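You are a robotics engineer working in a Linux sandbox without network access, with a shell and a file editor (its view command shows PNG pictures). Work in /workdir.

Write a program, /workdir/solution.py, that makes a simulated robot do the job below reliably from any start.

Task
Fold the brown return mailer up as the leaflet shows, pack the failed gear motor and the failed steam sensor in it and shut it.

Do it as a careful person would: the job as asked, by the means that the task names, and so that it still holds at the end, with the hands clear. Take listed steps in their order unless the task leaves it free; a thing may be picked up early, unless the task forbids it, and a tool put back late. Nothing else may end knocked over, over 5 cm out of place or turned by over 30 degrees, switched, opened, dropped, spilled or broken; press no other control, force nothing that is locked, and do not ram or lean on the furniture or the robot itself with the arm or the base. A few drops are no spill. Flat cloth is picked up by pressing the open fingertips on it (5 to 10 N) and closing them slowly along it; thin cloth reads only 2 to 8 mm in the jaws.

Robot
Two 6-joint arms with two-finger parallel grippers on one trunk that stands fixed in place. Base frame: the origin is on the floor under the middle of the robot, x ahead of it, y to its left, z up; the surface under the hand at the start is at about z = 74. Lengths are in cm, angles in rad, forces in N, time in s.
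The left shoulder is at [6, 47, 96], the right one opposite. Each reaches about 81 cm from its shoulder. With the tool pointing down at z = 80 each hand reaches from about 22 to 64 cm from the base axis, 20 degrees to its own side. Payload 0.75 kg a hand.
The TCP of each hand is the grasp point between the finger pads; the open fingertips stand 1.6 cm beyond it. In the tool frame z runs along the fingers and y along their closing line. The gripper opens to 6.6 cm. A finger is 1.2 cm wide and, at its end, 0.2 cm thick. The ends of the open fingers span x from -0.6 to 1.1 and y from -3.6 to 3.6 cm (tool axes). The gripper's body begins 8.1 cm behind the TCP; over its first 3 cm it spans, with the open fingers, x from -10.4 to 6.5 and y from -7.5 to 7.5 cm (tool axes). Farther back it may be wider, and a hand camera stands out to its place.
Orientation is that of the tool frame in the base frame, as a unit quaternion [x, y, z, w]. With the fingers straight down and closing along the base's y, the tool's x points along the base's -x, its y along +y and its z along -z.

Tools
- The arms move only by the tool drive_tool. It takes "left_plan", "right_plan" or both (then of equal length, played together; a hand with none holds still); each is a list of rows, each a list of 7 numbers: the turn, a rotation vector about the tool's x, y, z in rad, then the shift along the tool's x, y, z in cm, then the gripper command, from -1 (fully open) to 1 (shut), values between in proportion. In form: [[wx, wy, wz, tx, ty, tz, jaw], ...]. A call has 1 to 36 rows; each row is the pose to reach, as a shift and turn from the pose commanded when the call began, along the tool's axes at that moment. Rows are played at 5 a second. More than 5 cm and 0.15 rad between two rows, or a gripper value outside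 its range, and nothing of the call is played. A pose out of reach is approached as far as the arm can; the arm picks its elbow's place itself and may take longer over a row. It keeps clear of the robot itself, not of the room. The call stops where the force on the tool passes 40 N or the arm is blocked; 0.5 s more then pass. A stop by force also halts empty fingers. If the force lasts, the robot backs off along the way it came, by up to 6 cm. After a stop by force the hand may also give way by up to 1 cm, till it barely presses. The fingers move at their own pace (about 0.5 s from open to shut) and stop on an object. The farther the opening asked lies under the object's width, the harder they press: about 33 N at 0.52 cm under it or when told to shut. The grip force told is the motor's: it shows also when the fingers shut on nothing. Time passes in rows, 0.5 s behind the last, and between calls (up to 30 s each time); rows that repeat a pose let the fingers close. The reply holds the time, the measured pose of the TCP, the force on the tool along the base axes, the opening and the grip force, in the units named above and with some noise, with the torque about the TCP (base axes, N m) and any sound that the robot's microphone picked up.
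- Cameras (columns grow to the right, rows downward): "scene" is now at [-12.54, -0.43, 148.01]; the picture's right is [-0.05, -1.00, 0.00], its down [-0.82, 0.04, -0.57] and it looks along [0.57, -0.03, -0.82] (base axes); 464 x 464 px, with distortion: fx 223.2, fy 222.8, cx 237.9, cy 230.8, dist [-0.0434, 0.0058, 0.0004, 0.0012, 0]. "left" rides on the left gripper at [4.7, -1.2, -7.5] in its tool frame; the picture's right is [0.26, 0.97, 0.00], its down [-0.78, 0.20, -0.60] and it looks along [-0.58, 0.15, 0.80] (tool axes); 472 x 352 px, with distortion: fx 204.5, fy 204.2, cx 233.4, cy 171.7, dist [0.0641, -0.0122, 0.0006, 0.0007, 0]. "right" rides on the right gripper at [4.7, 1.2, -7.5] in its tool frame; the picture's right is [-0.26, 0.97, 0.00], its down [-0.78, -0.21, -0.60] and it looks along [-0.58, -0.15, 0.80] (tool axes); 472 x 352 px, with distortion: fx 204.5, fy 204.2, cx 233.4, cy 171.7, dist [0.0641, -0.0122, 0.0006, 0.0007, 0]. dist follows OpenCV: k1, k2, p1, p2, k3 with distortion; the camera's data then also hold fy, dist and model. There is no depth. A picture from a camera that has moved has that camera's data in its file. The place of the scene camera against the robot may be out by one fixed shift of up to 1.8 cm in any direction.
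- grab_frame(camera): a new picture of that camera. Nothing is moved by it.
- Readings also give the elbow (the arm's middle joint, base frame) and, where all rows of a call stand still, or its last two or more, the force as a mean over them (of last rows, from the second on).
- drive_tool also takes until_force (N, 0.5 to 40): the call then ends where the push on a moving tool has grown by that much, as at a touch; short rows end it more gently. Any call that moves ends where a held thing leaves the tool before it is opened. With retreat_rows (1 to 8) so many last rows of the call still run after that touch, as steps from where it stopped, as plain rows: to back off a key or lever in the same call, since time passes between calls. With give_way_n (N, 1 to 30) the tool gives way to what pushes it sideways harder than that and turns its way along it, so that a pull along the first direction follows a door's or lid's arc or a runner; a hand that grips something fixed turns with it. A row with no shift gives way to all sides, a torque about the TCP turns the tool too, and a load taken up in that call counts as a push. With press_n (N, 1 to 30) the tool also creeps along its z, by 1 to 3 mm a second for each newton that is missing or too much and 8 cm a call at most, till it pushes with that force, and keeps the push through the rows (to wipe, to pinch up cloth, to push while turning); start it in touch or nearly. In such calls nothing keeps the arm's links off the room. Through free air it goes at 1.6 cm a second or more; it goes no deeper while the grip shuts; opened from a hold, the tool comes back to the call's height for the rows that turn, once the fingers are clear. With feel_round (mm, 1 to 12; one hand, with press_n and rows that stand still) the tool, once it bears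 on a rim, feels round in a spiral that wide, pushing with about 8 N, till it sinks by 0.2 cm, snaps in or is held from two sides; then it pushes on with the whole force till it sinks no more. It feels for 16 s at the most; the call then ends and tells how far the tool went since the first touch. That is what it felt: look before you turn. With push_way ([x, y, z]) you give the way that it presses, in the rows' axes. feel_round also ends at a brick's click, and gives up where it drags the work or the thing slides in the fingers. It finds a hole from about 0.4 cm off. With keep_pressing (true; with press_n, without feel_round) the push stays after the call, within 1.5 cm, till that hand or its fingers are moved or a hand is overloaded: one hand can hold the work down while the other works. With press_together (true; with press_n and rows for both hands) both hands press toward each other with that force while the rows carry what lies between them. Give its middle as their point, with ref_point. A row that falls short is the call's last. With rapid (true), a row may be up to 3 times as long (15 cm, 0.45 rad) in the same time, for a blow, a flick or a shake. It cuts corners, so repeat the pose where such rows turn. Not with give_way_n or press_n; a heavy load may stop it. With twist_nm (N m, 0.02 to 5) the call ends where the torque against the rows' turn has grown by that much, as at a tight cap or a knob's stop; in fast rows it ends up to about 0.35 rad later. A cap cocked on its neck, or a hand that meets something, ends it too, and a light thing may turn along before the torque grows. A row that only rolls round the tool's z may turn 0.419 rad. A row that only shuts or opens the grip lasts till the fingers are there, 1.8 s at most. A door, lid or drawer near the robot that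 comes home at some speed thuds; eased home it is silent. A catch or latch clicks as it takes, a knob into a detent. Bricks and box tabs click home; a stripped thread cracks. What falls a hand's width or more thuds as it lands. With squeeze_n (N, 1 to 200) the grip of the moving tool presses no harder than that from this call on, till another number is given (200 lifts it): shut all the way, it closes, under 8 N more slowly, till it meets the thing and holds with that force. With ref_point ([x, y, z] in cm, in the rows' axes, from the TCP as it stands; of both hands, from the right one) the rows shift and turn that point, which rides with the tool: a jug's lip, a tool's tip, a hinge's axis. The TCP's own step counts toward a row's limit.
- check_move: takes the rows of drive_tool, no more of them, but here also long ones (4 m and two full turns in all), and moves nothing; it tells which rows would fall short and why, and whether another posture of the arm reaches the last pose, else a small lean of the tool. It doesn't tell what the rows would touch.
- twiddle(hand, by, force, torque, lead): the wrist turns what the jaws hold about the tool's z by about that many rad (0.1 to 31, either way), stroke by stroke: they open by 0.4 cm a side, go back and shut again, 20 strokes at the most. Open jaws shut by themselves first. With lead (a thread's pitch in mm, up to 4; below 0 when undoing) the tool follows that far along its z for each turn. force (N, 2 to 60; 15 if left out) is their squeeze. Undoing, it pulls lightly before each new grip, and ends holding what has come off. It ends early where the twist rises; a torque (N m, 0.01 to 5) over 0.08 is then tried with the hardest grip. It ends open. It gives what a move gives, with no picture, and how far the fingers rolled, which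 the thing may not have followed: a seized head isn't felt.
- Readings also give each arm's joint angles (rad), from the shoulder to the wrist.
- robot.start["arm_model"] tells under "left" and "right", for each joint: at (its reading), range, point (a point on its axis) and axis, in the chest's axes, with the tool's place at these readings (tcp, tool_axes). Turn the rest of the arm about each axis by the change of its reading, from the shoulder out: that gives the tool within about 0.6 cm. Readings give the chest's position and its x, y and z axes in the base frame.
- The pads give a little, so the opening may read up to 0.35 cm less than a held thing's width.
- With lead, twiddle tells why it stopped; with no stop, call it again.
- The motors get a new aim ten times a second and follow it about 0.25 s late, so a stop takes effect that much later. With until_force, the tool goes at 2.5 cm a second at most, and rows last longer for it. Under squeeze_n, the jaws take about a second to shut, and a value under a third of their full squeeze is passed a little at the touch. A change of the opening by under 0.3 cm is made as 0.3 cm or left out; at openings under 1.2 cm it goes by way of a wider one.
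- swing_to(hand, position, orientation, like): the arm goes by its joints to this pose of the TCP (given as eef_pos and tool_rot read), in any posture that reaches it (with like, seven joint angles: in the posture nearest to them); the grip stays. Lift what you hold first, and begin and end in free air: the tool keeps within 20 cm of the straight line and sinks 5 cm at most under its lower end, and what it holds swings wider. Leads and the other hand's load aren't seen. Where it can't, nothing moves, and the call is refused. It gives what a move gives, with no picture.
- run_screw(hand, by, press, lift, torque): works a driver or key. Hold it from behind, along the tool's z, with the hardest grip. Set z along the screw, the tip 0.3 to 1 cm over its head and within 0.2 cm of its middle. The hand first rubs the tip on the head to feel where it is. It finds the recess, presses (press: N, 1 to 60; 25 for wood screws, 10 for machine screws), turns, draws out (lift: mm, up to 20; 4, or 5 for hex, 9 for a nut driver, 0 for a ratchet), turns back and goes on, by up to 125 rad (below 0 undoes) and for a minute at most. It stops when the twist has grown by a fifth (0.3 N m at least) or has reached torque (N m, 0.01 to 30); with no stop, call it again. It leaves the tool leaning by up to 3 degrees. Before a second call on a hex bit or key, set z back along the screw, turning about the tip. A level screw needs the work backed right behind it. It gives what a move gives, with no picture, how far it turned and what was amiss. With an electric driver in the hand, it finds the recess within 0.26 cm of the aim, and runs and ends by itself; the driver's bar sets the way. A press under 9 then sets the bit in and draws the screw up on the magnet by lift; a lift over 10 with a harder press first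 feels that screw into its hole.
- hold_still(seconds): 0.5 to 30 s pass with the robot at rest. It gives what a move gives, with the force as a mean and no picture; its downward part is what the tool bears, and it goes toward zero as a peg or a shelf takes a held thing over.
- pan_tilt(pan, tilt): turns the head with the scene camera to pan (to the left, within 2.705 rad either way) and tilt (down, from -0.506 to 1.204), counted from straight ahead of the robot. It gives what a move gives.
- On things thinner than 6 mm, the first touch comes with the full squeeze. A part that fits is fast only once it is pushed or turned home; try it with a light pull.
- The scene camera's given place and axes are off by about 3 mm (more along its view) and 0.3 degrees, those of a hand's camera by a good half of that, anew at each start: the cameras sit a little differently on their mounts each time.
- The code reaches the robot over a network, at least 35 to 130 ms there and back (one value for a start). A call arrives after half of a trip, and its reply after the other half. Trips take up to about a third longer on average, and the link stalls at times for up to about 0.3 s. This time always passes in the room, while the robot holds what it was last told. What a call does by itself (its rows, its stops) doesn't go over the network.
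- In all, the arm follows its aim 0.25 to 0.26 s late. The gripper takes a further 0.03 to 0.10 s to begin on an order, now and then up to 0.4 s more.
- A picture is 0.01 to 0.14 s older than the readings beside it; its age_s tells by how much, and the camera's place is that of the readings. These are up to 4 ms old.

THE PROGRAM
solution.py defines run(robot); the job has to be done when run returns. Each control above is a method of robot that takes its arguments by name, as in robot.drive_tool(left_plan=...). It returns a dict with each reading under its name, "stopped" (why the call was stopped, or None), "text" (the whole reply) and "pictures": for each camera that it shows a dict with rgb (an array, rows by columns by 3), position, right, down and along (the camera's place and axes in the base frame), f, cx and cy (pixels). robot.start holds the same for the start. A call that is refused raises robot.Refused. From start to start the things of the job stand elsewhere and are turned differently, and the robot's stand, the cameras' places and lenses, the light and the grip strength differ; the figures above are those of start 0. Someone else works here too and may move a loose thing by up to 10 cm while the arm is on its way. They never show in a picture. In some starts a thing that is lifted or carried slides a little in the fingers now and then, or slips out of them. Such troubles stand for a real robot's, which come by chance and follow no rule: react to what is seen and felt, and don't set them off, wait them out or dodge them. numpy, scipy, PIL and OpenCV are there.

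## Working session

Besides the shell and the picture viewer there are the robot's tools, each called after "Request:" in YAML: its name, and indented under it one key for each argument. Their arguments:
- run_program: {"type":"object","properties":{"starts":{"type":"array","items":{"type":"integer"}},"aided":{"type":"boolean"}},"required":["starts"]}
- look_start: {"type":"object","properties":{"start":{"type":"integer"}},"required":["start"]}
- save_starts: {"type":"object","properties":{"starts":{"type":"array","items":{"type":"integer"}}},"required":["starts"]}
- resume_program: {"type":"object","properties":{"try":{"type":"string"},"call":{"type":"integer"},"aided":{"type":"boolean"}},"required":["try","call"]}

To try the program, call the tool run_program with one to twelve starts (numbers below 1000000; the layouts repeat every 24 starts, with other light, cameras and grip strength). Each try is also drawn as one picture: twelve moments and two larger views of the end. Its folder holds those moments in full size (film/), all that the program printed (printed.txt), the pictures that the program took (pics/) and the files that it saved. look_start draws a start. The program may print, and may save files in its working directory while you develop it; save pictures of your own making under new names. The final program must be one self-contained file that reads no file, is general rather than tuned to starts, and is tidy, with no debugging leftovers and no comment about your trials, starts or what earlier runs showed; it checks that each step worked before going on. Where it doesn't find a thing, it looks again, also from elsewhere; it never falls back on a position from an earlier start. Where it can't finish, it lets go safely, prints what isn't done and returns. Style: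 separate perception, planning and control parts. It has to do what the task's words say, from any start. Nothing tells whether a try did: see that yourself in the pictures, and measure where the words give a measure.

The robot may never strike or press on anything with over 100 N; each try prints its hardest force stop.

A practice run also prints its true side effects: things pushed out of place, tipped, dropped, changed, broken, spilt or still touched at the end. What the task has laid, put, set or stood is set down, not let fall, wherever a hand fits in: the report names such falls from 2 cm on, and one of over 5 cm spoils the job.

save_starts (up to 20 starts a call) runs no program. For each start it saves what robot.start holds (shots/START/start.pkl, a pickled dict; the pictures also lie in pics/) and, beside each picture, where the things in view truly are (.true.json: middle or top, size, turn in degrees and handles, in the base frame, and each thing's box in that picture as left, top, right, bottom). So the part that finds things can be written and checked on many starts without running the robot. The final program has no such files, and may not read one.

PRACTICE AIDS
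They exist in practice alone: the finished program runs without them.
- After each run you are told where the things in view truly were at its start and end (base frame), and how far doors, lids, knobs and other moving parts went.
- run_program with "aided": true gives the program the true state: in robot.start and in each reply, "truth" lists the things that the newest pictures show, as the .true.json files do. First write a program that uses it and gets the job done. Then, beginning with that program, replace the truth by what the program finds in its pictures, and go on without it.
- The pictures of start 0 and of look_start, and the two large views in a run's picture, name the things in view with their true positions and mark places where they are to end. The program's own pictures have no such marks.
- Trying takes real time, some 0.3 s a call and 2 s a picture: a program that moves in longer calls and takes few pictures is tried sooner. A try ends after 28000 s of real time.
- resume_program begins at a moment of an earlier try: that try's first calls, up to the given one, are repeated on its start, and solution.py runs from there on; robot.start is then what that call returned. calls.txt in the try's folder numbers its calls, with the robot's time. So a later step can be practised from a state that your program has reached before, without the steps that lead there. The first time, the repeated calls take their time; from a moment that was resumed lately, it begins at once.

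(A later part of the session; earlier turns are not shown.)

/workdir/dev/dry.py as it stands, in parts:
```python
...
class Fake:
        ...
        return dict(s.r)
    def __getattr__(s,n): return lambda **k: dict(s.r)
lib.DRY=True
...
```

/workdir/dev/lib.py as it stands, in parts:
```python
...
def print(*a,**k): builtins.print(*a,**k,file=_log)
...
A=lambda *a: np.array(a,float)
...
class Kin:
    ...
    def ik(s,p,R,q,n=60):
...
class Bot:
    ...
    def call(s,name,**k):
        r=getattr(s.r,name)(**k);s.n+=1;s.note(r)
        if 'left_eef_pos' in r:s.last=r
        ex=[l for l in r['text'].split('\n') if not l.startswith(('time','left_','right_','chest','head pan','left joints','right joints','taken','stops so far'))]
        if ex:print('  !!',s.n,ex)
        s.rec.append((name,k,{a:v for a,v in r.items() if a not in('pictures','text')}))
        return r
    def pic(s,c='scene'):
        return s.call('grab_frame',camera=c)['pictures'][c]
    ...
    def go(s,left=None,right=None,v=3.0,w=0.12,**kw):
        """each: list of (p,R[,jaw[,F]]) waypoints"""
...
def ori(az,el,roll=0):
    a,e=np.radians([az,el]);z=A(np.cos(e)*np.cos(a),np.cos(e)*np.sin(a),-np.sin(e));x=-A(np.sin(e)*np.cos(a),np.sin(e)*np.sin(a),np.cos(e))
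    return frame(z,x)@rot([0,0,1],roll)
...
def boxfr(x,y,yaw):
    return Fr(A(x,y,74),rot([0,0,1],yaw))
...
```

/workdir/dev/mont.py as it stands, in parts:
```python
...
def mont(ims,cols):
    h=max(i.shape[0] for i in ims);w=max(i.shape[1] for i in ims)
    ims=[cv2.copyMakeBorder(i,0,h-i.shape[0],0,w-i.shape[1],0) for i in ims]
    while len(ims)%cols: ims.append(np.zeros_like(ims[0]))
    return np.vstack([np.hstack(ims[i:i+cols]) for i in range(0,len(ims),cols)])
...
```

```bash
cd /workdir/dev; cat > /tmp/q.py <<'E'
import sys;sys.path.insert(0,'/workdir/dev')
from lib import *
st=pickle.load(open('/workdir/shots/23/start.pkl','rb'));am=st['arm_model']
K=Kin(am['left']);print(K.rng.T,K.at,'\n',K.pt,'\n',K.ax,K.tcp)
F=boxfr(38,0,-90)
for tip in([-20,0,0.5],[-8,0,4]):
  for az in(-30,0,35):
    for el in(25,40,55,70,85):
        p,R,_,_=F(tip,ori(az,el,0),1)
        best=None
        for q0 in([0.9,0.3,1.8,0.3,1,-1],[0.9,0.3,1.8,1.5,0.7,-2],[0.9,0.3,1.8,0,-0.7,0]):
            K.rng[5]=[-9,9];q,e=K.ik(p,R,A(*q0)*[-1,1,1,1,1,1],200)
            if e<0.1:best=q;break
        print(tip,az,el,np.degrees(best).round() if best is not None else None)
E
python /tmp/q.py
```

```text
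[[-3.05 -1.82  0.03 -3.05 -1.83 -3.05]
 [ 3.05  1.22  3.11  3.05  2.2   3.05]] [0.89 0.2  1.38 0.   1.58 0.89] 
 [[  6.    47.    91.2 ]
 [  6.    47.    96.  ]
 [ 13.43  37.82 124.21]
 [ 26.02  22.27 124.07]
 [ 32.31  14.5  124.  ]
 [ 32.2   14.63 113.52]] 
 [[ 0.    0.   -1.  ]
 [ 0.78  0.63  0.  ]
 [ 0.78  0.63  0.  ]
 [-0.63  0.78  0.01]
 [ 0.78  0.63  0.  ]
 [ 0.01 -0.01  1.  ]] [ 32.11  14.75 104.03]
[-20, 0, 0.5] -30 25 [  14.   53.   96.   63.   77. -150.]
[-20, 0, 0.5] -30 40 [  17.   45.  101.   56.   64. -142.]
[-20, 0, 0.5] -30 55 [  23.   38.  104.   46.   53. -130.]
[-20, 0, 0.5] -30 70 [  30.   34.  105.   29.   44. -112.]
[-20, 0, 0.5] -30 85 [ 38.  33. 105.   7.  42. -88.]
[-20, 0, 0.5] 0 25 [  13.   46.  120.   96.   63. -165.]
[-20, 0, 0.5] 0 40 [  18.   37.  122.   89.   47. -152.]
[-20, 0, 0.5] 0 55 [  25.   31.  120.   70.   34. -128.]
[-20, 0, 0.5] 0 70 [ 32.  30. 115.  36.  30. -89.]
[-20, 0, 0.5] 0 85 [ 38.  32. 107.   6.  39. -57.]
[-20, 0, 0.5] 35 25 [  28.   44.  139.  153.   68. -181.]
[-20, 0, 0.5] 35 40 [  31.   33.  138.  152.   41. -174.]
[-20, 0, 0.5] 35 55 [  34.   27.  131.  133.   16. -152.]
[-20, 0, 0.5] 35 70 [ 37.  27. 121.  25.  15. -41.]
[-20, 0, 0.5] 35 85 [ 39.  31. 108.   2.  36. -17.]
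[-8, 0, 4] -30 25 [  28.   52.   86.   71.   73. -136.]
[-8, 0, 4] -30 40 [  32.   46.   88.   60.   63. -126.]
[-8, 0, 4] -30 55 [  37.   41.   88.   44.   55. -111.]
[-8, 0, 4] -30 70 [ 42.  40.  85.  25.  53. -92.]
[-8, 0, 4] -30 85 [ 49.  41.  80.   6.  58. -74.]
[-8, 0, 4] 0 25 [  31.   42.  112.  107.   54. -153.]
[-8, 0, 4] 0 40 [  35.   36.  110.   91.   39. -133.]
[-8, 0, 4] 0 55 [ 40.  33. 104.  57.  32. -98.]
[-8, 0, 4] 0 70 [ 45.  34.  95.  23.  38. -62.]
[-8, 0, 4] 0 85 [ 49.  39.  83.   4.  54. -43.]
[-8, 0, 4] 35 25 [  48.   38.  127.  172.   50. -178.]
[-8, 0, 4] 35 40 [  49.   31.  122.  168.   24. -173.]
[-8, 0, 4] 35 55 [ 49.  29. 113.  48.   4. -53.]
[-8, 0, 4] 35 70 [ 50.  32. 100.   4.  28.  -8.]
[-8, 0, 4] 35 85 [50. 39. 84.  0. 52. -5.]
```

```bash
cd /workdir; cat > solution.py <<'E'
import sys,time; sys.path.insert(0,'/workdir/dev')
from lib import *
def run(robot):
    b=Bot(robot);F=boxfr(37,0,-90);S=[]
    P=[((-14,0,16),(0,85,0)),((-12,8,14),(-15,75,0)),((-12,-4,10),(5,80,20)),((-12,0,8),(0,85,85)),((-18,0,6),(0,80,70)),((-16,2,8),(-15,60,0)),((-12,14,8),(-20,70,-30)),((-20,0,10),(0,55,-45)),((-20,0,5),(0,45,-90)),((-12,0,8),(0,40,-90)),((-12,-6,6),(20,35,-60)),
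       ((-12,6,8),(-25,35,-30)),((-12,4,12),(-20,70,0)),((-11,0,10),(0,85,-45)),((-12,0,8),(0,88,-90)),((-12,10,14),(0,80,-60))]
    for (x,y,z),(az,el,r) in P:
        b.go(left=F([x,y,z],ori(az,el,r),-1),right=F([-x,y,z],ori(180-az,el,-r),-1))
        b.call('hold_still',seconds=0.5)
        for h in('left','right'):
            c=b.pic(h);S.append((h,c,{k:v for k,v in b.last.items() if k.startswith(h)}))
    pickle.dump((S,robot.start),open('views.pkl','wb'))
E
sed -i "s/    def __getattr__(s,n): return lambda \*\*k: dict(s.r)/    def __getattr__(s,n): return lambda **k: dict(s.r,pictures=s.start['pictures'])/" dev/dry.py
for s in 23 1 2; do python dev/dry.py $s 2>&1| grep -v '!!\|^[0-9]' | tail -n 5; done
```

```text
time 29.799999999999997
time 29.799999999999997
time 29.799999999999997
```

Request:
run_program:
  starts: [23,1,2]

```text
start 23: the program ran to its end; ended at 52 s after 64 calls; force stops 0; side effects: none; picture: runs/028_start23/film.png
truly, at the start (base frame, cm): brown return mailer middle [35.1, -1.9, 74.1], turned -82.0 degrees; failed gear motor middle [39.5, 29.3, 74.9], turned -104.0 degrees; brown return mailer inside top [35.5, -1.9, 74.3], turned -82.0 degrees; failed steam sensor middle [30.6, -28.9, 74.9], turned -89.0 degrees; brown return mailer right inner wall middle [37.6, -19.4, 74.1], turned to -0.0 degrees (shut 90.0, open 0.0); brown return mailer right wall top middle [37.2, -16.2, 74.1], turned to -0.0 degrees (shut 90.0, open 0.0); brown return mailer right outer wall middle [36.7, -13.0, 74.1], turned to -0.0 degrees (shut 90.0, open 0.0); brown return mailer right front ear middle [29.0, -13.0, 74.1], turned to -0.0 degrees (shut 90.0, open 0.0); brown return mailer right back ear middle [44.1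, -10.8, 74.1], turned to 0.0 degrees (shut 90.0, open 0.0); brown return mailer left inner wall middle [32.6, 15.5, 74.1], turned to -0.0 degrees (shut 90.0, open 0.0); brown return mailer left wall top middle [33.0, 12.4, 74.1], turned to -0.0 degrees (shut 90.0, open 0.0); brown return mailer left outer wall middle [33.5, 9.2, 74.1], turned to -0.0 degrees (shut 90.0, open 0.0); brown return mailer left front ear middle [26.1, 7.0, 74.1], turned to -0.0 degrees (shut 90.0, open 0.0); brown return mailer left back ear middle [41.2, 9.2, 74.1], turned to 0.0 degrees (shut 90.0, open 0.0); brown return mailer right lid wing middle [51.7, -8.9, 74.1], turned to 0.0 degrees (shut 90.0, open 0.0); brown return mailer front wall middle [27.4, -3.0, 74.1], turned to 0.0 degrees (shut 90.0, open 0.0)
truly, at the end (base frame, cm): brown return mailer middle [35.1, -1.9, 74.1], turned -82.0 degrees; failed gear motor middle [39.5, 29.3, 74.9], turned -104.0 degrees; brown return mailer inside top [35.5, -1.9, 74.3], turned -82.0 degrees; failed steam sensor middle [30.6, -28.9, 74.9], turned -89.0 degrees; brown return mailer right back ear middle [44.1, -10.8, 74.1], turned to 0.0 degrees (shut 90.0, open 0.0); brown return mailer left lid wing middle [49.1, 9.5, 74.1], turned to 0.0 degrees (shut 90.0, open 0.0); brown return mailer right lid wing middle [51.7, -8.9, 74.1], turned to 0.0 degrees (shut 90.0, open 0.0); brown return mailer left back ear middle [41.2, 9.2, 74.1], turned to 0.0 degrees (shut 90.0, open 0.0); brown return mailer right outer wall middle [36.7, -13.0, 74.1], turned to -0.0 degrees (shut 90.0, open 0.0); brown return mailer right wall top middle [37.2, -16.2, 74.1], turned to -0.0 degrees (shut 90.0, open 0.0); brown return mailer right inner wall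 middle [37.6, -19.4, 74.1], turned to -0.0 degrees (shut 90.0, open 0.0); brown return mailer back wall middle [42.8, -0.8, 74.1], turned to -0.0 degrees (shut 90.0, open 0.0); brown return mailer lid middle [50.4, 0.3, 74.1], turned to -0.0 degrees (shut 90.0, open 0.0); brown return mailer left outer wall middle [33.5, 9.2, 74.1], turned to -0.0 degrees (shut 90.0, open 0.0); brown return mailer left wall top middle [33.0, 12.4, 74.1], turned to -0.0 degrees (shut 90.0, open 0.0); brown return mailer left inner wall middle [32.6, 15.5, 74.1], turned to -0.0 degrees (shut 90.0, open 0.0)
truly, parts that move: brown return mailer right inner wall turns from 90 (shut) to 0 (open) degrees: -0 at the start, -0 to -0 on the way, -0 at the end; brown return mailer right wall top turns from 90 (shut) to 0 (open) degrees: -0 at the start, -0 to -0 on the way, -0 at the end; brown return mailer right outer wall turns from 90 (shut) to 0 (open) degrees: -0 at the start, -0 to -0 on the way, -0 at the end; brown return mailer right front ear turns from 90 (shut) to 0 (open) degrees: -0 at the start, -0 to -0 on the way, -0 at the end; brown return mailer right back ear turns from 90 (shut) to 0 (open) degrees: 0 at the start, 0 to 0 on the way, 0 at the end; brown return mailer left inner wall turns from 90 (shut) to 0 (open) degrees: -0 at the start, -0 to -0 on the way, -0 at the end; brown return mailer left wall top turns from 90 (shut) to 0 (open) degrees: -0 at the start, -0 to -0 on the way, -0 at the end; brown return mailer left outer wall turns from 90 (shut) to 0 (open) degrees: -0 at the start, -0 to -0 on the way, -0 at the end

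start 1: the program ran to its end; ended at 49 s after 64 calls; force stops 0; side effects: none; picture: runs/028_start1/film.png
truly, at the start (base frame, cm): brown return mailer middle [35.2, -6.2, 74.1], turned -109.0 degrees; failed gear motor middle [36.1, 24.7, 74.9], turned -3.0 degrees; brown return mailer inside top [35.6, -6.4, 74.3], turned -109.0 degrees; failed steam sensor middle [37.8, -33.8, 74.9], turned 15.0 degrees; brown return mailer left front ear middle [31.3, 5.8, 74.1], turned to -0.0 degrees (shut 90.0, open 0.0); brown return mailer left wall top middle [39.9, 7.5, 74.1], turned to -0.0 degrees (shut 90.0, open 0.0); brown return mailer left inner wall middle [40.9, 10.4, 74.1], turned to -0.0 degrees (shut 90.0, open 0.0); brown return mailer left outer wall middle [38.9, 4.4, 74.1], turned to -0.0 degrees (shut 90.0, open 0.0); brown return mailer front wall middle [27.9, -3.7, 74.1], turned to 0.0 degrees (shut 90.0, open 0.0); brown return mailer right wall top middle [30.5, -19.9, 74.1], turned to -0.0 degrees (shut 90.0, open 0.0); brown return mailer right outer wall middle [31.5, -16.9, 74.1], turned to -0.0 degrees (shut 90.0, open 0.0); brown return mailer left back ear middle [45.7, 0.8, 74.1], turned to 0.0 degrees (shut 90.0, open 0.0); brown return mailer right inner wall middle [29.5, -22.9, 74.1], turned to -0.0 degrees (shut 90.0, open 0.0); brown return mailer right front ear middle [24.7, -13.3, 74.1], turned to -0.0 degrees (shut 90.0, open 0.0); brown return mailer right back ear middle [39.1, -18.3, 74.1], turned to 0.0 degrees (shut 90.0, open 0.0); brown return mailer back wall middle [42.6, -8.8, 74.1], turned to -0.0 degrees (shut 90.0, open 0.0)
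truly, at the end (base frame, cm): brown return mailer middle [35.2, -6.2, 74.1], turned -109.0 degrees; failed gear motor middle [36.1, 24.7, 74.9], turned -3.0 degrees; brown return mailer inside top [35.6, -6.4, 74.3], turned -109.0 degrees; failed steam sensor middle [37.8, -33.8, 74.9], turned 15.0 degrees; brown return mailer lid middle [49.8, -11.3, 74.1], turned to -0.0 degrees (shut 90.0, open 0.0); brown return mailer back wall middle [42.6, -8.8, 74.1], turned to -0.0 degrees (shut 90.0, open 0.0); brown return mailer right lid wing middle [46.8, -20.1, 74.1], turned to 0.0 degrees (shut 90.0, open 0.0); brown return mailer left inner wall middle [40.9, 10.4, 74.1], turned to -0.0 degrees (shut 90.0, open 0.0); brown return mailer tuck flap middle [56.7, -13.6, 74.1], turned to -0.0 degrees (shut 90.0, open 0.0); brown return mailer right back ear middle [39.1, -18.3, 74.1], turned to 0.0 degrees (shut 90.0, open 0.0); brown return mailer left wall top middle [39.9, 7.5, 74.1], turned to -0.0 degrees (shut 90.0, open 0.0); brown return mailer left lid wing middle [52.8, -2.5, 74.1], turned to 0.0 degrees (shut 90.0, open 0.0); brown return mailer left outer wall middle [38.9, 4.4, 74.1], turned to -0.0 degrees (shut 90.0, open 0.0); brown return mailer left back ear middle [45.7, 0.8, 74.1], turned to 0.0 degrees (shut 90.0, open 0.0); brown return mailer right outer wall middle [31.5, -16.9, 74.1], turned to -0.0 degrees (shut 90.0, open 0.0); brown return mailer left front ear middle [31.3, 5.8, 74.1], turned to -0.0 degrees (shut 90.0, open 0.0)
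truly, parts that move: brown return mailer left front ear turns from 90 (shut) to 0 (open) degrees: -0 at the start, -0 to -0 on the way, -0 at the end; brown return mailer left wall top turns from 90 (shut) to 0 (open) degrees: -0 at the start, -0 to -0 on the way, -0 at the end; brown return mailer left inner wall turns from 90 (shut) to 0 (open) degrees: -0 at the start, -0 to -0 on the way, -0 at the end; brown return mailer left outer wall turns from 90 (shut) to 0 (open) degrees: -0 at the start, -0 to -0 on the way, -0 at the end; brown return mailer front wall turns from 90 (shut) to 0 (open) degrees: 0 at the start, 0 to 0 on the way, 0 at the end; brown return mailer right wall top turns from 90 (shut) to 0 (open) degrees: -0 at the start, -0 to -0 on the way, -0 at the end; brown return mailer right outer wall turns from 90 (shut) to 0 (open) degrees: -0 at the start, -0 to -0 on the way, -0 at the end; brown return mailer left back ear turns from 90 (shut) to 0 (open) degrees: 0 at the start, 0 to 0 on the way, 0 at the end

start 2: the program ran to its end; ended at 52 s after 64 calls; force stops 0; side effects: none; picture: runs/028_start2/film.png
truly, at the start (base frame, cm): brown return mailer middle [39.8, -1.9, 74.1], turned -121.0 degrees; failed gear motor middle [48.8, 31.7, 74.9], turned 27.0 degrees; brown return mailer inside top [40.2, -2.1, 74.3], turned -121.0 degrees; failed steam sensor middle [36.8, -23.9, 74.9], turned -167.0 degrees; brown return mailer right inner wall middle [30.7, -17.0, 74.1], turned to -0.0 degrees (shut 90.0, open 0.0); brown return mailer right wall top middle [32.3, -14.3, 74.1], turned to -0.0 degrees (shut 90.0, open 0.0); brown return mailer right back ear middle [41.2, -14.5, 74.1], turned to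 0.0 degrees (shut 90.0, open 0.0); brown return mailer right outer wall middle [34.0, -11.5, 74.1], turned to -0.0 degrees (shut 90.0, open 0.0); brown return mailer right lid wing middle [48.2, -17.9, 74.1], turned to 0.0 degrees (shut 90.0, open 0.0); brown return mailer right front ear middle [28.1, -6.6, 74.1], turned to -0.0 degrees (shut 90.0, open 0.0); brown return mailer back wall middle [46.5, -5.9, 74.1], turned to -0.0 degrees (shut 90.0, open 0.0); brown return mailer lid middle [53.1, -9.9, 74.1], turned to -0.0 degrees (shut 90.0, open 0.0); brown return mailer front wall middle [33.2, 2.1, 74.1], turned to 0.0 degrees (shut 90.0, open 0.0); brown return mailer left front ear middle [38.5, 10.7, 74.1], turned to -0.0 degrees (shut 90.0, open 0.0); brown return mailer tuck flap middle [59.3, -13.6, 74.1], turned to -0.0 degrees (shut 90.0, open 0.0); brown return mailer left back ear middle [51.6, 2.8, 74.1], turned to 0.0 degrees (shut 90.0, open 0.0)
truly, at the end (base frame, cm): brown return mailer middle [39.8, -1.9, 74.1], turned -121.0 degrees; failed gear motor middle [48.8, 31.7, 74.9], turned 27.0 degrees; brown return mailer inside top [40.2, -2.1, 74.3], turned -121.0 degrees; failed steam sensor middle [36.8, -23.9, 74.9], turned -167.0 degrees; brown return mailer left wall top middle [47.3, 10.5, 74.1], turned to -0.0 degrees (shut 90.0, open 0.0); brown return mailer left inner wall middle [48.9, 13.2, 74.1], turned to -0.0 degrees (shut 90.0, open 0.0); brown return mailer left outer wall middle [45.6, 7.7, 74.1], turned to -0.0 degrees (shut 90.0, open 0.0); brown return mailer right lid wing middle [48.2, -17.9, 74.1], turned to 0.0 degrees (shut 90.0, open 0.0); brown return mailer back wall middle [46.5, -5.9, 74.1], turned to -0.0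 degrees (shut 90.0, open 0.0); brown return mailer right back ear middle [41.2, -14.5, 74.1], turned to 0.0 degrees (shut 90.0, open 0.0); brown return mailer lid middle [53.1, -9.9, 74.1], turned to -0.0 degrees (shut 90.0, open 0.0); brown return mailer left front ear middle [38.5, 10.7, 74.1], turned to -0.0 degrees (shut 90.0, open 0.0); brown return mailer left back ear middle [51.6, 2.8, 74.1], turned to 0.0 degrees (shut 90.0, open 0.0); brown return mailer tuck flap middle [59.3, -13.6, 74.1], turned to -0.0 degrees (shut 90.0, open 0.0); brown return mailer right outer wall middle [34.0, -11.5, 74.1], turned to -0.0 degrees (shut 90.0, open 0.0); brown return mailer right wall top middle [32.3, -14.3, 74.1], turned to -0.0 degrees (shut 90.0, open 0.0)
truly, parts that move: brown return mailer right inner wall turns from 90 (shut) to 0 (open) degrees: -0 at the start, -0 to -0 on the way, -0 at the end; brown return mailer right wall top turns from 90 (shut) to 0 (open) degrees: -0 at the start, -0 to -0 on the way, -0 at the end; brown return mailer right back ear turns from 90 (shut) to 0 (open) degrees: 0 at the start, 0 to 0 on the way, 0 at the end; brown return mailer right outer wall turns from 90 (shut) to 0 (open) degrees: -0 at the start, -0 to -0 on the way, -0 at the end; brown return mailer right lid wing turns from 90 (shut) to 0 (open) degrees: 0 at the start, 0 to 0 on the way, 0 at the end; brown return mailer right front ear turns from 90 (shut) to 0 (open) degrees: -0 at the start, -0 to -0 on the way, -0 at the end; brown return mailer back wall turns from 90 (shut) to 0 (open) degrees: -0 at the start, -0 to -0 on the way, -0 at the end; brown return mailer lid turns from 90 (shut) to 0 (open) degrees: -0 at the start, -0 to -0 on the way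, -0 at the end
```

```bash
cd /workdir; ls runs | tail -n 4; cd dev; python mont.py 028_start23 4 0.7 left 2>&1 | tail -n 2
```

```text
027_start23
028_start1
028_start2
028_start23
        ~~~~~~~~~~~~~~~~~~~~~~~~~~~~~~~~~~~~~~~~~~~^^^
IndexError: list index out of range
```

```bash
cd /workdir; ls; ls dev; ls runs | tail -8; cat dev/lib.py
```

```text
dev
pics
runs
shots
solution.py
start0
tmp
__pycache__
dry.py
lib.py
mont.py
023_start23
024_start23
025_start23
026_start23
027_start23
028_start1
028_start2
028_start23
import numpy as np, cv2, pickle, builtins
_log=open('log.txt','a',buffering=1) if 'runs' in __import__('os').getcwd() else None
def print(*a,**k): builtins.print(*a,**k,file=_log)
from scipy.spatial.transform import Rotation as Rot
np.set_printoptions(precision=2,suppress=True,linewidth=200)
A=lambda *a: np.array(a,float)
def unit(v): v=np.asarray(v,float); return v/np.linalg.norm(v)
def frame(z, x=None, y=None):
    z=unit(z)
    if x is None:
        x=np.cross(y,z)
    x=np.array(x,float);x=unit(x-z*(x@z))
    return np.column_stack([x,np.cross(z,x),z])
def rot(axis,deg): return Rot.from_rotvec(unit(axis)*np.radians(deg)).as_matrix()
def rv(R): return Rot.from_matrix(R).as_rotvec()
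def rod(a,t):
    K=np.array([[0,-a[2],a[1]],[a[2],0,-a[0]],[-a[1],a[0],0]]);return np.eye(3)+np.sin(t)*K+(1-np.cos(t))*K@K
class Kin:
    J=[0,1,3,4,5,6]
    def __init__(s,m):
        s.at=np.array(m['at'])[s.J];s.rng=np.array(m['range'])[s.J];s.pt=np.array(m['point'])[s.J]+[0,0,96];s.ax=np.array([unit(m['axis'][j]) for j in s.J])
        s.tcp=np.array(m['tcp'])+[0,0,96];s.R=Rot.from_matrix(np.array(m['tool_axes']).T).as_matrix()
    def fk(s,q,full=False):
        R=np.eye(3);t=np.zeros(3);P=[];Ax=[]
        for i in range(6):
            P.append(R@s.pt[i]+t);Ax.append(R@s.ax[i])
            Ri=rod(s.ax[i],q[i]-s.at[i]);t=t+R@(s.pt[i]-Ri@s.pt[i]);R=R@Ri
        p=R@s.tcp+t
        return (p,R@s.R,np.array(P),np.array(Ax)) if full else (p,R@s.R)
    def jac(s,q):
        p,R,P,Ax=s.fk(q,True);return np.vstack([np.cross(Ax,p-P).T,Ax.T])
    def ik(s,p,R,q,n=60):
        q=np.array(q,float)
        for _ in range(n):
            p0,R0,P,Ax=s.fk(q,True);e=np.r_[p-p0,20*rv(R@R0.T)]
            if np.linalg.norm(e)<1e-2:break
            J=np.vstack([np.cross(Ax,p0-P).T,20*Ax.T])
            d=np.linalg.solve(J.T@J+0.5*np.eye(6),J.T@e);d*=min(1,0.3/np.abs(d).max())
            q=np.clip(q+d,s.rng[:,0],s.rng[:,1])
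        return q,np.linalg.norm(e)
def project(cam,P):
    d=np.atleast_2d(P)-cam['position'];z=d@cam['along'];x=d@cam['right']/z;y=d@cam['down']/z
    k1,k2,p1,p2,k3=cam['dist'];r=x*x+y*y;g=1+k1*r+k2*r*r+k3*r**3
    return np.c_[cam['cx']+cam['f']*(x*g+2*p1*x*y+p2*(r+2*x*x)),cam['cy']+cam['fy']*(y*g+p1*(r+2*y*y)+2*p2*x*y)]
def rays(cam,uv):
    K=np.array([[cam['f'],0,cam['cx']],[0,cam['fy'],cam['cy']],[0,0,1]])
    n=cv2.undistortPointsIter(np.asarray(uv,float).reshape(-1,1,2),K,np.array(cam['dist'],float),None,None,(3,30,1e-6)).reshape(-1,2)
    return n[:,:1]*cam['right']+n[:,1:]*cam['down']+np.array(cam['along'])
SH={'front wall':'F','back wall':'B','lid':'L','tuck flap':'T','left front ear':'lfe','right front ear':'rfe','left back ear':'lbe','right back ear':'rbe',
 'left outer wall':'lo','left wall top':'lt','left inner wall':'li','right outer wall':'ro','right wall top':'rt','right inner wall':'ri','left lid wing':'lw','right lid wing':'rw'}
KP=A(60,240,210,30,100,15);LAG=A(1.5,11,7.5,2,4,1)*1e-3
DRY=False;PLAT_X=17.8;PLAT_Z=84
def _box(x,y,z,d=1.5):
    g=[np.linspace(a,b,max(2,int(abs(b-a)/d)+1)) for a,b in(x,y,z)];G=np.stack(np.meshgrid(*g,indexing='ij'),-1)
    m=np.ones(G.shape[:3],bool);m[1:-1,1:-1,1:-1]=False;return G[m]
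BODY=np.vstack([_box((-2.3,2.5),(-7.7,7.7),(-10.2,-7.6)),_box((4,6.5),(-2,2),(-9.3,-7)),_box((-10.8,-6),(-2.2,2.2),(-14,-9.8)),_box((-4,2),(-2,2),(-14,-10)),_box((-2.8,2.8),(-2.8,2.8),(-23,-14))])
FING=np.array([(x*(0.6+0.35*min(d,6.3))+0.25,0.1+y*(0.1+0.42*min(d,6.2)),1.6-d) for d in np.arange(0,9.1,1) for x in(-1,0,1) for y in(0,1)])
HAND_BODY0=2*len(FING)
def hand_pts(jaw):
    w=(1-jaw)*3.3/2;f=FING+[0,w,0];return np.vstack([f,f*[1,-1,1],BODY])
class Bot:
    def __init__(s,robot,cmd=None):
        s.r=robot;s.last=robot.start;s.n=0
        s.cmd={h:s.pose(h) for h in('left','right')} if cmd is None else cmd
        s.jaw={h:(1.0 if s.last[h+'_gripper_width']<0.2 else 1-s.last[h+'_gripper_width']/3.3) for h in('left','right')}
        s.jaw={h:float(np.clip(v,-1,1)) for h,v in s.jaw.items()}
        s.th={};s.rec=[];s.note(s.last);s.hist=[]
        am=robot.start.get('arm_model') or pickle.load(open('/workdir/shots/23/start.pkl','rb'))['arm_model']
        s.K={h:Kin(am[h]) for h in s.cmd};s.des={};s.q={};s.lag={}
        for h in s.K: s.sync(h)
    def pose(s,h): return np.array(s.last[h+'_eef_pos']),Rot.from_quat(s.last[h+'_tool_rot']).as_matrix()
    def note(s,r):
        s.fresh={}
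        for t in r.get('truth') or []:
            s.fresh[t['name']]=s.th[t['name']]=t
    def call(s,name,**k):
        r=getattr(s.r,name)(**k);s.n+=1;s.note(r)
        if 'left_eef_pos' in r:s.last=r
        ex=[l for l in r['text'].split('\n') if not l.startswith(('time','left_','right_','chest','head pan','left joints','right joints','taken','stops so far'))]
        if ex:print('  !!',s.n,ex)
        s.rec.append((name,k,{a:v for a,v in r.items() if a not in('pictures','text')}))
        return r
    def pic(s,c='scene'):
        return s.call('grab_frame',camera=c)['pictures'][c]
    def box(s):
        m=s.th['brown return mailer'];a=np.radians(m['yaw']);c=np.array(m['centre'],float);c[2]=74
        return c,np.array([[np.cos(a),-np.sin(a),0],[np.sin(a),np.cos(a),0],[0,0,1]])
    def angles(s):
        o=' '.join(f"{v}={s.fresh['brown return mailer '+k]['now']:.1f}" for k,v in SH.items() if 'brown return mailer '+k in s.fresh)
        m=s.fresh.get('brown return mailer')
        return (f"{m['centre']} {m['yaw']} t{m['tilt']} " if m else '')+o
    def show(s,tag='',hands=('left','right')):
        o=f"[{s.n}] {tag} t={s.last['time']}"
        for h in hands:
            p,R=s.pose(h);o+=f" | {h[0]} p{p} e{p-s.des[h][0]} F{np.array(s.last[h+'_force']).round(0)} w{s.last[h+'_gripper_width']}"
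        print(o,'|',s.angles())
    def check(s,h,p,R,jaw,q):
        s.now=getattr(s,'now',{});P=p+hand_pts(jaw)@R.T;s.now[h]=P;m=[]
        if ((P[:,0]<PLAT_X)&(P[:,2]<PLAT_Z)).any():m.append('platform')
        if P[HAND_BODY0:,2].min()<74.3:m.append('table')
        o='left' if h=='right' else 'right'
        if o in s.now:
            d=np.linalg.norm(P[:,None]-s.now[o][None],axis=2).min()
            if d<1.5:m.append(f'hands{d:.0f}')
        if abs(q[4])<0.15:m.append('wrist singular')
        k=(s.n,h,tuple(m))
        if m and k!=getattr(s,'_k',{}).get(h):builtins.print('   CHECK call',s.n+1,h,m,p,q)
        s._k={**getattr(s,'_k',{}),h:k}
    def sync(s,h):
        s.cmd[h]=s.pose(h);s.des[h]=(*s.pose(h),s.jaw[h],np.zeros(3));s.q[h]=np.array(s.last[h+'_joint angles'])[Kin.J];s.lag[h]=np.zeros(6)
    def adopt(s,h):
        p,R=s.pose(h);q=np.array(s.last[h+'_joint angles'])[Kin.J];dx=s.K[h].jac(q)@s.lag[h]
        s.cmd[h]=(p+dx[:3],Rot.from_rotvec(dx[3:]).as_matrix()@R);s.des[h]=(p,R,s.jaw[h],np.zeros(3));s.q[h]=q
    def servo(s,tol=0.15,n=3,**k):
        H=[h for h in('left','right') if h in k];T={h:(k[h] if isinstance(k[h],tuple) else k[h][-1]) for h in H}
        for h in H:s.adopt(h)
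        s.go(**k)
        for i in range(n):
            bad={h:T[h] for h in H if np.linalg.norm(s.pose(h)[0]-T[h][0])>tol or np.linalg.norm(rv(s.pose(h)[1].T@T[h][1]))>0.03}
            if not bad:break
            for h in bad:s.adopt(h)
            s.go(**bad)
    def press(s,h,way,N,rows=8,shift=(0,0,0),jaw=None,**k):
        R=s.pose(h)[1];q0=np.array(s.last[h+'_joint angles'])[Kin.J];j=s.jaw[h] if jaw is None else jaw
        r=s.call('drive_tool',**{h+'_plan':[[0,0,0,*map(float,R.T@np.array(shift,float)*(i+1)/rows),float(j)] for i in range(rows)]},push_way=list(map(float,R.T@unit(way))),press_n=N,**k)
        s.jaw[h]=j;s.lag[h]=np.clip(s.lag[h]+3*(np.array(s.last[h+'_joint angles'])[Kin.J]-q0),-LAG,LAG);s.adopt(h)
        if DRY:s.r.c[h]=s.cmd[h]
        return r
    def go(s,left=None,right=None,v=3.0,w=0.12,**kw):
        """each: list of (p,R[,jaw[,F]]) waypoints"""
        W={h:x for h,x in(('left',left),('right',right)) if x is not None}
        W={h:([x] if isinstance(x,tuple) else x) for h,x in W.items()}
        rows={h:[] for h in W};cur={h:s.des[h] for h in W}
        for i in range(max(len(x) for x in W.values())):
            nx={}
            for h in W:
                a=W[h][min(i,len(W[h])-1)]
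                nx[h]=(cur[h][0] if a[0] is None else np.array(a[0],float),cur[h][1] if a[1] is None else a[1],a[2] if len(a)>2 and a[2] is not None else cur[h][2],np.array(a[3],float) if len(a)>3 else np.zeros(3))
            n=max(1,max(int(np.ceil(max(np.linalg.norm(nx[h][0]-cur[h][0])/v,np.linalg.norm(rv(cur[h][1].T@nx[h][1]))/w,np.linalg.norm(nx[h][3]-cur[h][3])/4))) for h in W))
            for h in W:
                d=rv(cur[h][1].T@nx[h][1]);K=s.K[h]
                for k in range(1,n+1):
                    p=cur[h][0]+(nx[h][0]-cur[h][0])*k/n;R=cur[h][1]@Rot.from_rotvec(d*k/n).as_matrix();F=cur[h][3]+(nx[h][3]-cur[h][3])*k/n
                    q,e=K.ik(p,R,s.q[h])
                    if e>0.5: raise Exception(f'IK {h} {p} {e} {q}')
                    if DRY: s.check(h,p,R,nx[h][2],q)
                    s.lag[h]=np.clip(s.lag[h]+3*(q-s.q[h]),-LAG,LAG);s.q[h]=q
                    J=K.jac(q);dx=J@(s.lag[h]+(J[:3].T@F/100+J[3:].T@np.cross(R@A(0,0,0.016),F))/KP)
                    rows[h].append((p+dx[:3],Rot.from_rotvec(dx[3:]).as_matrix()@R,nx[h][2]))
            cur=nx
        N=len(next(iter(rows.values())))
        for h in W: s.des[h]=cur[h]
        for a in range(0,N,36):
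            k={}
            for h in W:
                p0,R0=s.cmd[h]
                k[h+'_plan']=[[*map(float,rv(R0.T@R)),*map(float,R0.T@(p-p0)),float(j)] for p,R,j in rows[h][a:a+36]]
            r=s.call('drive_tool',**k,**kw)
            for h in W:
                p,R,j=rows[h][a:a+36][-1];s.cmd[h]=(p,R);s.jaw[h]=j
                if any(x.startswith(h+' hand out of reach') for x in r): s.sync(h)
            s.hist.append((s.n,dict(s.cmd),dict(s.jaw),dict(s.des)))
            if r['stopped']:
                for h in s.cmd: s.sync(h)
                break
        return r
    def save(s): pickle.dump((s.hist,s.rec),open('hist.pkl','wb'))
def ori(az,el,roll=0):
    a,e=np.radians([az,el]);z=A(np.cos(e)*np.cos(a),np.cos(e)*np.sin(a),-np.sin(e));x=-A(np.sin(e)*np.cos(a),np.sin(e)*np.sin(a),np.cos(e))
    return frame(z,x)@rot([0,0,1],roll)
class Fr:
    def __init__(s,c,R): s.c=c;s.R=R
    def __call__(s,p,O,jaw=1,f=0,F=(0,0,0)):
        """tip (finger f: -1,0,1 along tool y; 'lo' the lower one) at p in this frame"""
        R=s.R@O
        if f=='lo': f=-np.sign(R[2,1])
        w=(1-jaw)*3.3
        return (s.c+s.R@np.array(p,float)-R@A(0,f*w/2,1.6),R,jaw,s.R@A(*F))
    def tip(s,b,h,f=0):
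        p,R=b.pose(h)
        if f=='lo': f=-np.sign(R[2,1])
        return s.R.T@(p+R@A(0,f*b.last[h+'_gripper_width']/2,1.6)-s.c)
def boxfr(x,y,yaw):
    return Fr(A(x,y,74),rot([0,0,1],yaw))
def pick(b,keys):
    a=b.angles();return a.split(' t')[0]+' '+' '.join(x for x in a.split() if x.split('=')[0] in keys.split())

def ang(b,k):
    n='brown return mailer '+{v:a for a,v in SH.items()}[k]
    return b.fresh[n]['now'] if n in b.fresh else np.nan
def touch(b,h,F,L,p,f='lo',step=0.4,tol=0.22):
    """descend from p; returns tip reading at contact"""
    p=np.array(p,float)
    for i in range(8):
        b.go(**{h:L(p)});t=F.tip(b,h,f)
        if t[2]-p[2]>tol and i: return t
        p[2]-=step
    return t
```

```bash
cd /workdir; cat solution.py; cat dev/dry.py; cat dev/mont.py; ls runs/028_start23; ls runs/028_start23/pics | head -50
```

```text
import sys,time; sys.path.insert(0,'/workdir/dev')
from lib import *
def run(robot):
    b=Bot(robot);F=boxfr(37,0,-90);S=[]
    P=[((-14,0,16),(0,85,0)),((-12,8,14),(-15,75,0)),((-12,-4,10),(5,80,20)),((-12,0,8),(0,85,85)),((-18,0,6),(0,80,70)),((-16,2,8),(-15,60,0)),((-12,14,8),(-20,70,-30)),((-20,0,10),(0,55,-45)),((-20,0,5),(0,45,-90)),((-12,0,8),(0,40,-90)),((-12,-6,6),(20,35,-60)),
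       ((-12,6,8),(-25,35,-30)),((-12,4,12),(-20,70,0)),((-11,0,10),(0,85,-45)),((-12,0,8),(0,88,-90)),((-12,10,14),(0,80,-60))]
    for (x,y,z),(az,el,r) in P:
        b.go(left=F([x,y,z],ori(az,el,r),-1),right=F([-x,y,z],ori(180-az,el,-r),-1))
        b.call('hold_still',seconds=0.5)
        for h in('left','right'):
            c=b.pic(h);S.append((h,c,{k:v for k,v in b.last.items() if k.startswith(h)}))
    pickle.dump((S,robot.start),open('views.pkl','wb'))
import sys;sys.path.insert(0,'/workdir/dev')
import os;os.chdir('/workdir/tmp')
from lib import *
import lib,json,glob,runpy
class Fake:
    class Refused(Exception):pass
    def __init__(s,n):
        s.start=pickle.load(open(f'/workdir/shots/{n}/start.pkl','rb'));th={}
        for f in glob.glob(f'/workdir/shots/{n}/pics/*.true.json'):
            for t in json.load(open(f))['things']: th[t['name']]=t
        for k in SH: th['brown return mailer '+k]={'name':'brown return mailer '+k,'now':45.}
        s.start['truth']=list(th.values());s.r=dict(s.start);s.r['text']=''
        s.K={h:Kin(s.start['arm_model'][h]) for h in('left','right')}
        s.c={h:(np.array(s.r[h+'_eef_pos']),Rot.from_quat(s.r[h+'_tool_rot']).as_matrix()) for h in s.K}
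    def drive_tool(s,**k):
        for h in s.K:
            if h+'_plan' not in k:continue
            p0,R0=s.c[h];q=np.array(s.r[h+'_joint angles'])[Kin.J];pr=np.zeros(6)
            for r in k[h+'_plan']:
                r=np.array(r);p=p0+R0@r[3:6];R=R0@Rot.from_rotvec(r[:3]).as_matrix();q,e=s.K[h].ik(p,R,q)
                if np.linalg.norm(r[3:6]-pr[3:6])>5 or np.linalg.norm(rv(Rot.from_rotvec(pr[:3]).as_matrix().T@Rot.from_rotvec(r[:3]).as_matrix()))>0.15:print('ROW TOO LONG',h)
                pr=r
            s.c[h]=(p,R);w=(1-r[6])*3.3
            z=min((p+R@A(0,f*w/2,1.6))[2] for f in(-1,1));p=p+[0,0,max(0,74.3-z)]
            s.r[h+'_eef_pos']=list(p);s.r[h+'_tool_rot']=list(Rot.from_matrix(R).as_quat());s.r[h+'_joint angles']=list(np.insert(q,2,0));s.r[h+'_gripper_width']=w
        s.r['time']+=0.5+0.2*len(k[h+'_plan'] if h+'_plan' in k else k['left_plan'])
        return dict(s.r)
    def __getattr__(s,n): return lambda **k: dict(s.r,pictures=s.start['pictures'])
lib.DRY=True
f=Fake(int(sys.argv[1]))
runpy.run_path('/workdir/solution.py')['run'](f);print('time',f.r['time'])
import sys,cv2,numpy as np,glob
# mont.py run cols scale names...
def mont(ims,cols):
    h=max(i.shape[0] for i in ims);w=max(i.shape[1] for i in ims)
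    ims=[cv2.copyMakeBorder(i,0,h-i.shape[0],0,w-i.shape[1],0) for i in ims]
    while len(ims)%cols: ims.append(np.zeros_like(ims[0]))
    return np.vstack([np.hstack(ims[i:i+cols]) for i in range(0,len(ims),cols)])
if __name__=='__main__':
    run=glob.glob(f'/workdir/runs/{sys.argv[1]}_*')[0];cols=int(sys.argv[2]);sc=float(sys.argv[3]);ims=[]
    for n in sys.argv[4:]:
        for f in sorted(glob.glob(f'{run}/pics/*{n}*.png')):
            im=cv2.imread(f)
            if 'scene' in f:
                import json;from lib import project
                c={k:np.array(v) for k,v in json.load(open(f[:-3]+'json')).items()};u=project(c,[[37,0,80]])[0].astype(int)
                im=cv2.resize(cv2.getRectSubPix(im,(157,117),(float(u[0]),float(u[1]))),(472,352),interpolation=cv2.INTER_CUBIC)
            else: im=im[::-1,::-1].copy()
            im=(255*(im/255.)**0.75).astype(np.uint8)
            im=cv2.resize(im,None,fx=sc,fy=sc,interpolation=cv2.INTER_CUBIC)
            cv2.putText(im,f.split('/')[-1][:-4],(4,16),0,0.55,(0,255,255),2);ims.append(im)
    cv2.imwrite('/workdir/tmp/a.png',mont(ims,cols))
calls.txt
film
film.png
log.txt
pics
printed.txt
solution.py
views.pkl
000_left.json
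000_left.png
000_right.json
000_right.png
000_scene.json
000_scene.png
003_left.json
003_left.png
004_right.json
004_right.png
008_left.json
008_left.png
009_right.json
009_right.png
012_left.json
012_left.png
013_right.json
013_right.png
017_left.json
017_left.png
018_right.json
018_right.png
021_left.json
021_left.png
022_right.json
022_right.png
026_left.json
026_left.png
027_right.json
027_right.png
030_left.json
030_left.png
031_right.json
031_right.png
035_left.json
035_left.png
036_right.json
036_right.png
039_left.json
039_left.png
040_right.json
040_right.png
044_left.json
044_left.png
045_right.json
045_right.png
048_left.json
048_left.png
049_right.json
049_right.png
```

```bash
cd /workdir/dev; python - <<'E'
import pickle,cv2,numpy as np
from mont import mont
S,st=pickle.load(open('/workdir/runs/028_start23/views.pkl','rb'))
ims=[]
for i,(h,c,r) in enumerate(S[:12]):
    im=c['rgb'][:,:,::-1].copy();cv2.putText(im,f'{i}{h}',(4,16),0,0.55,(0,255,255),2);ims.append(im)
cv2.imwrite('/workdir/tmp/a.png',mont(ims,4))
E
```

```text
(no output)
```

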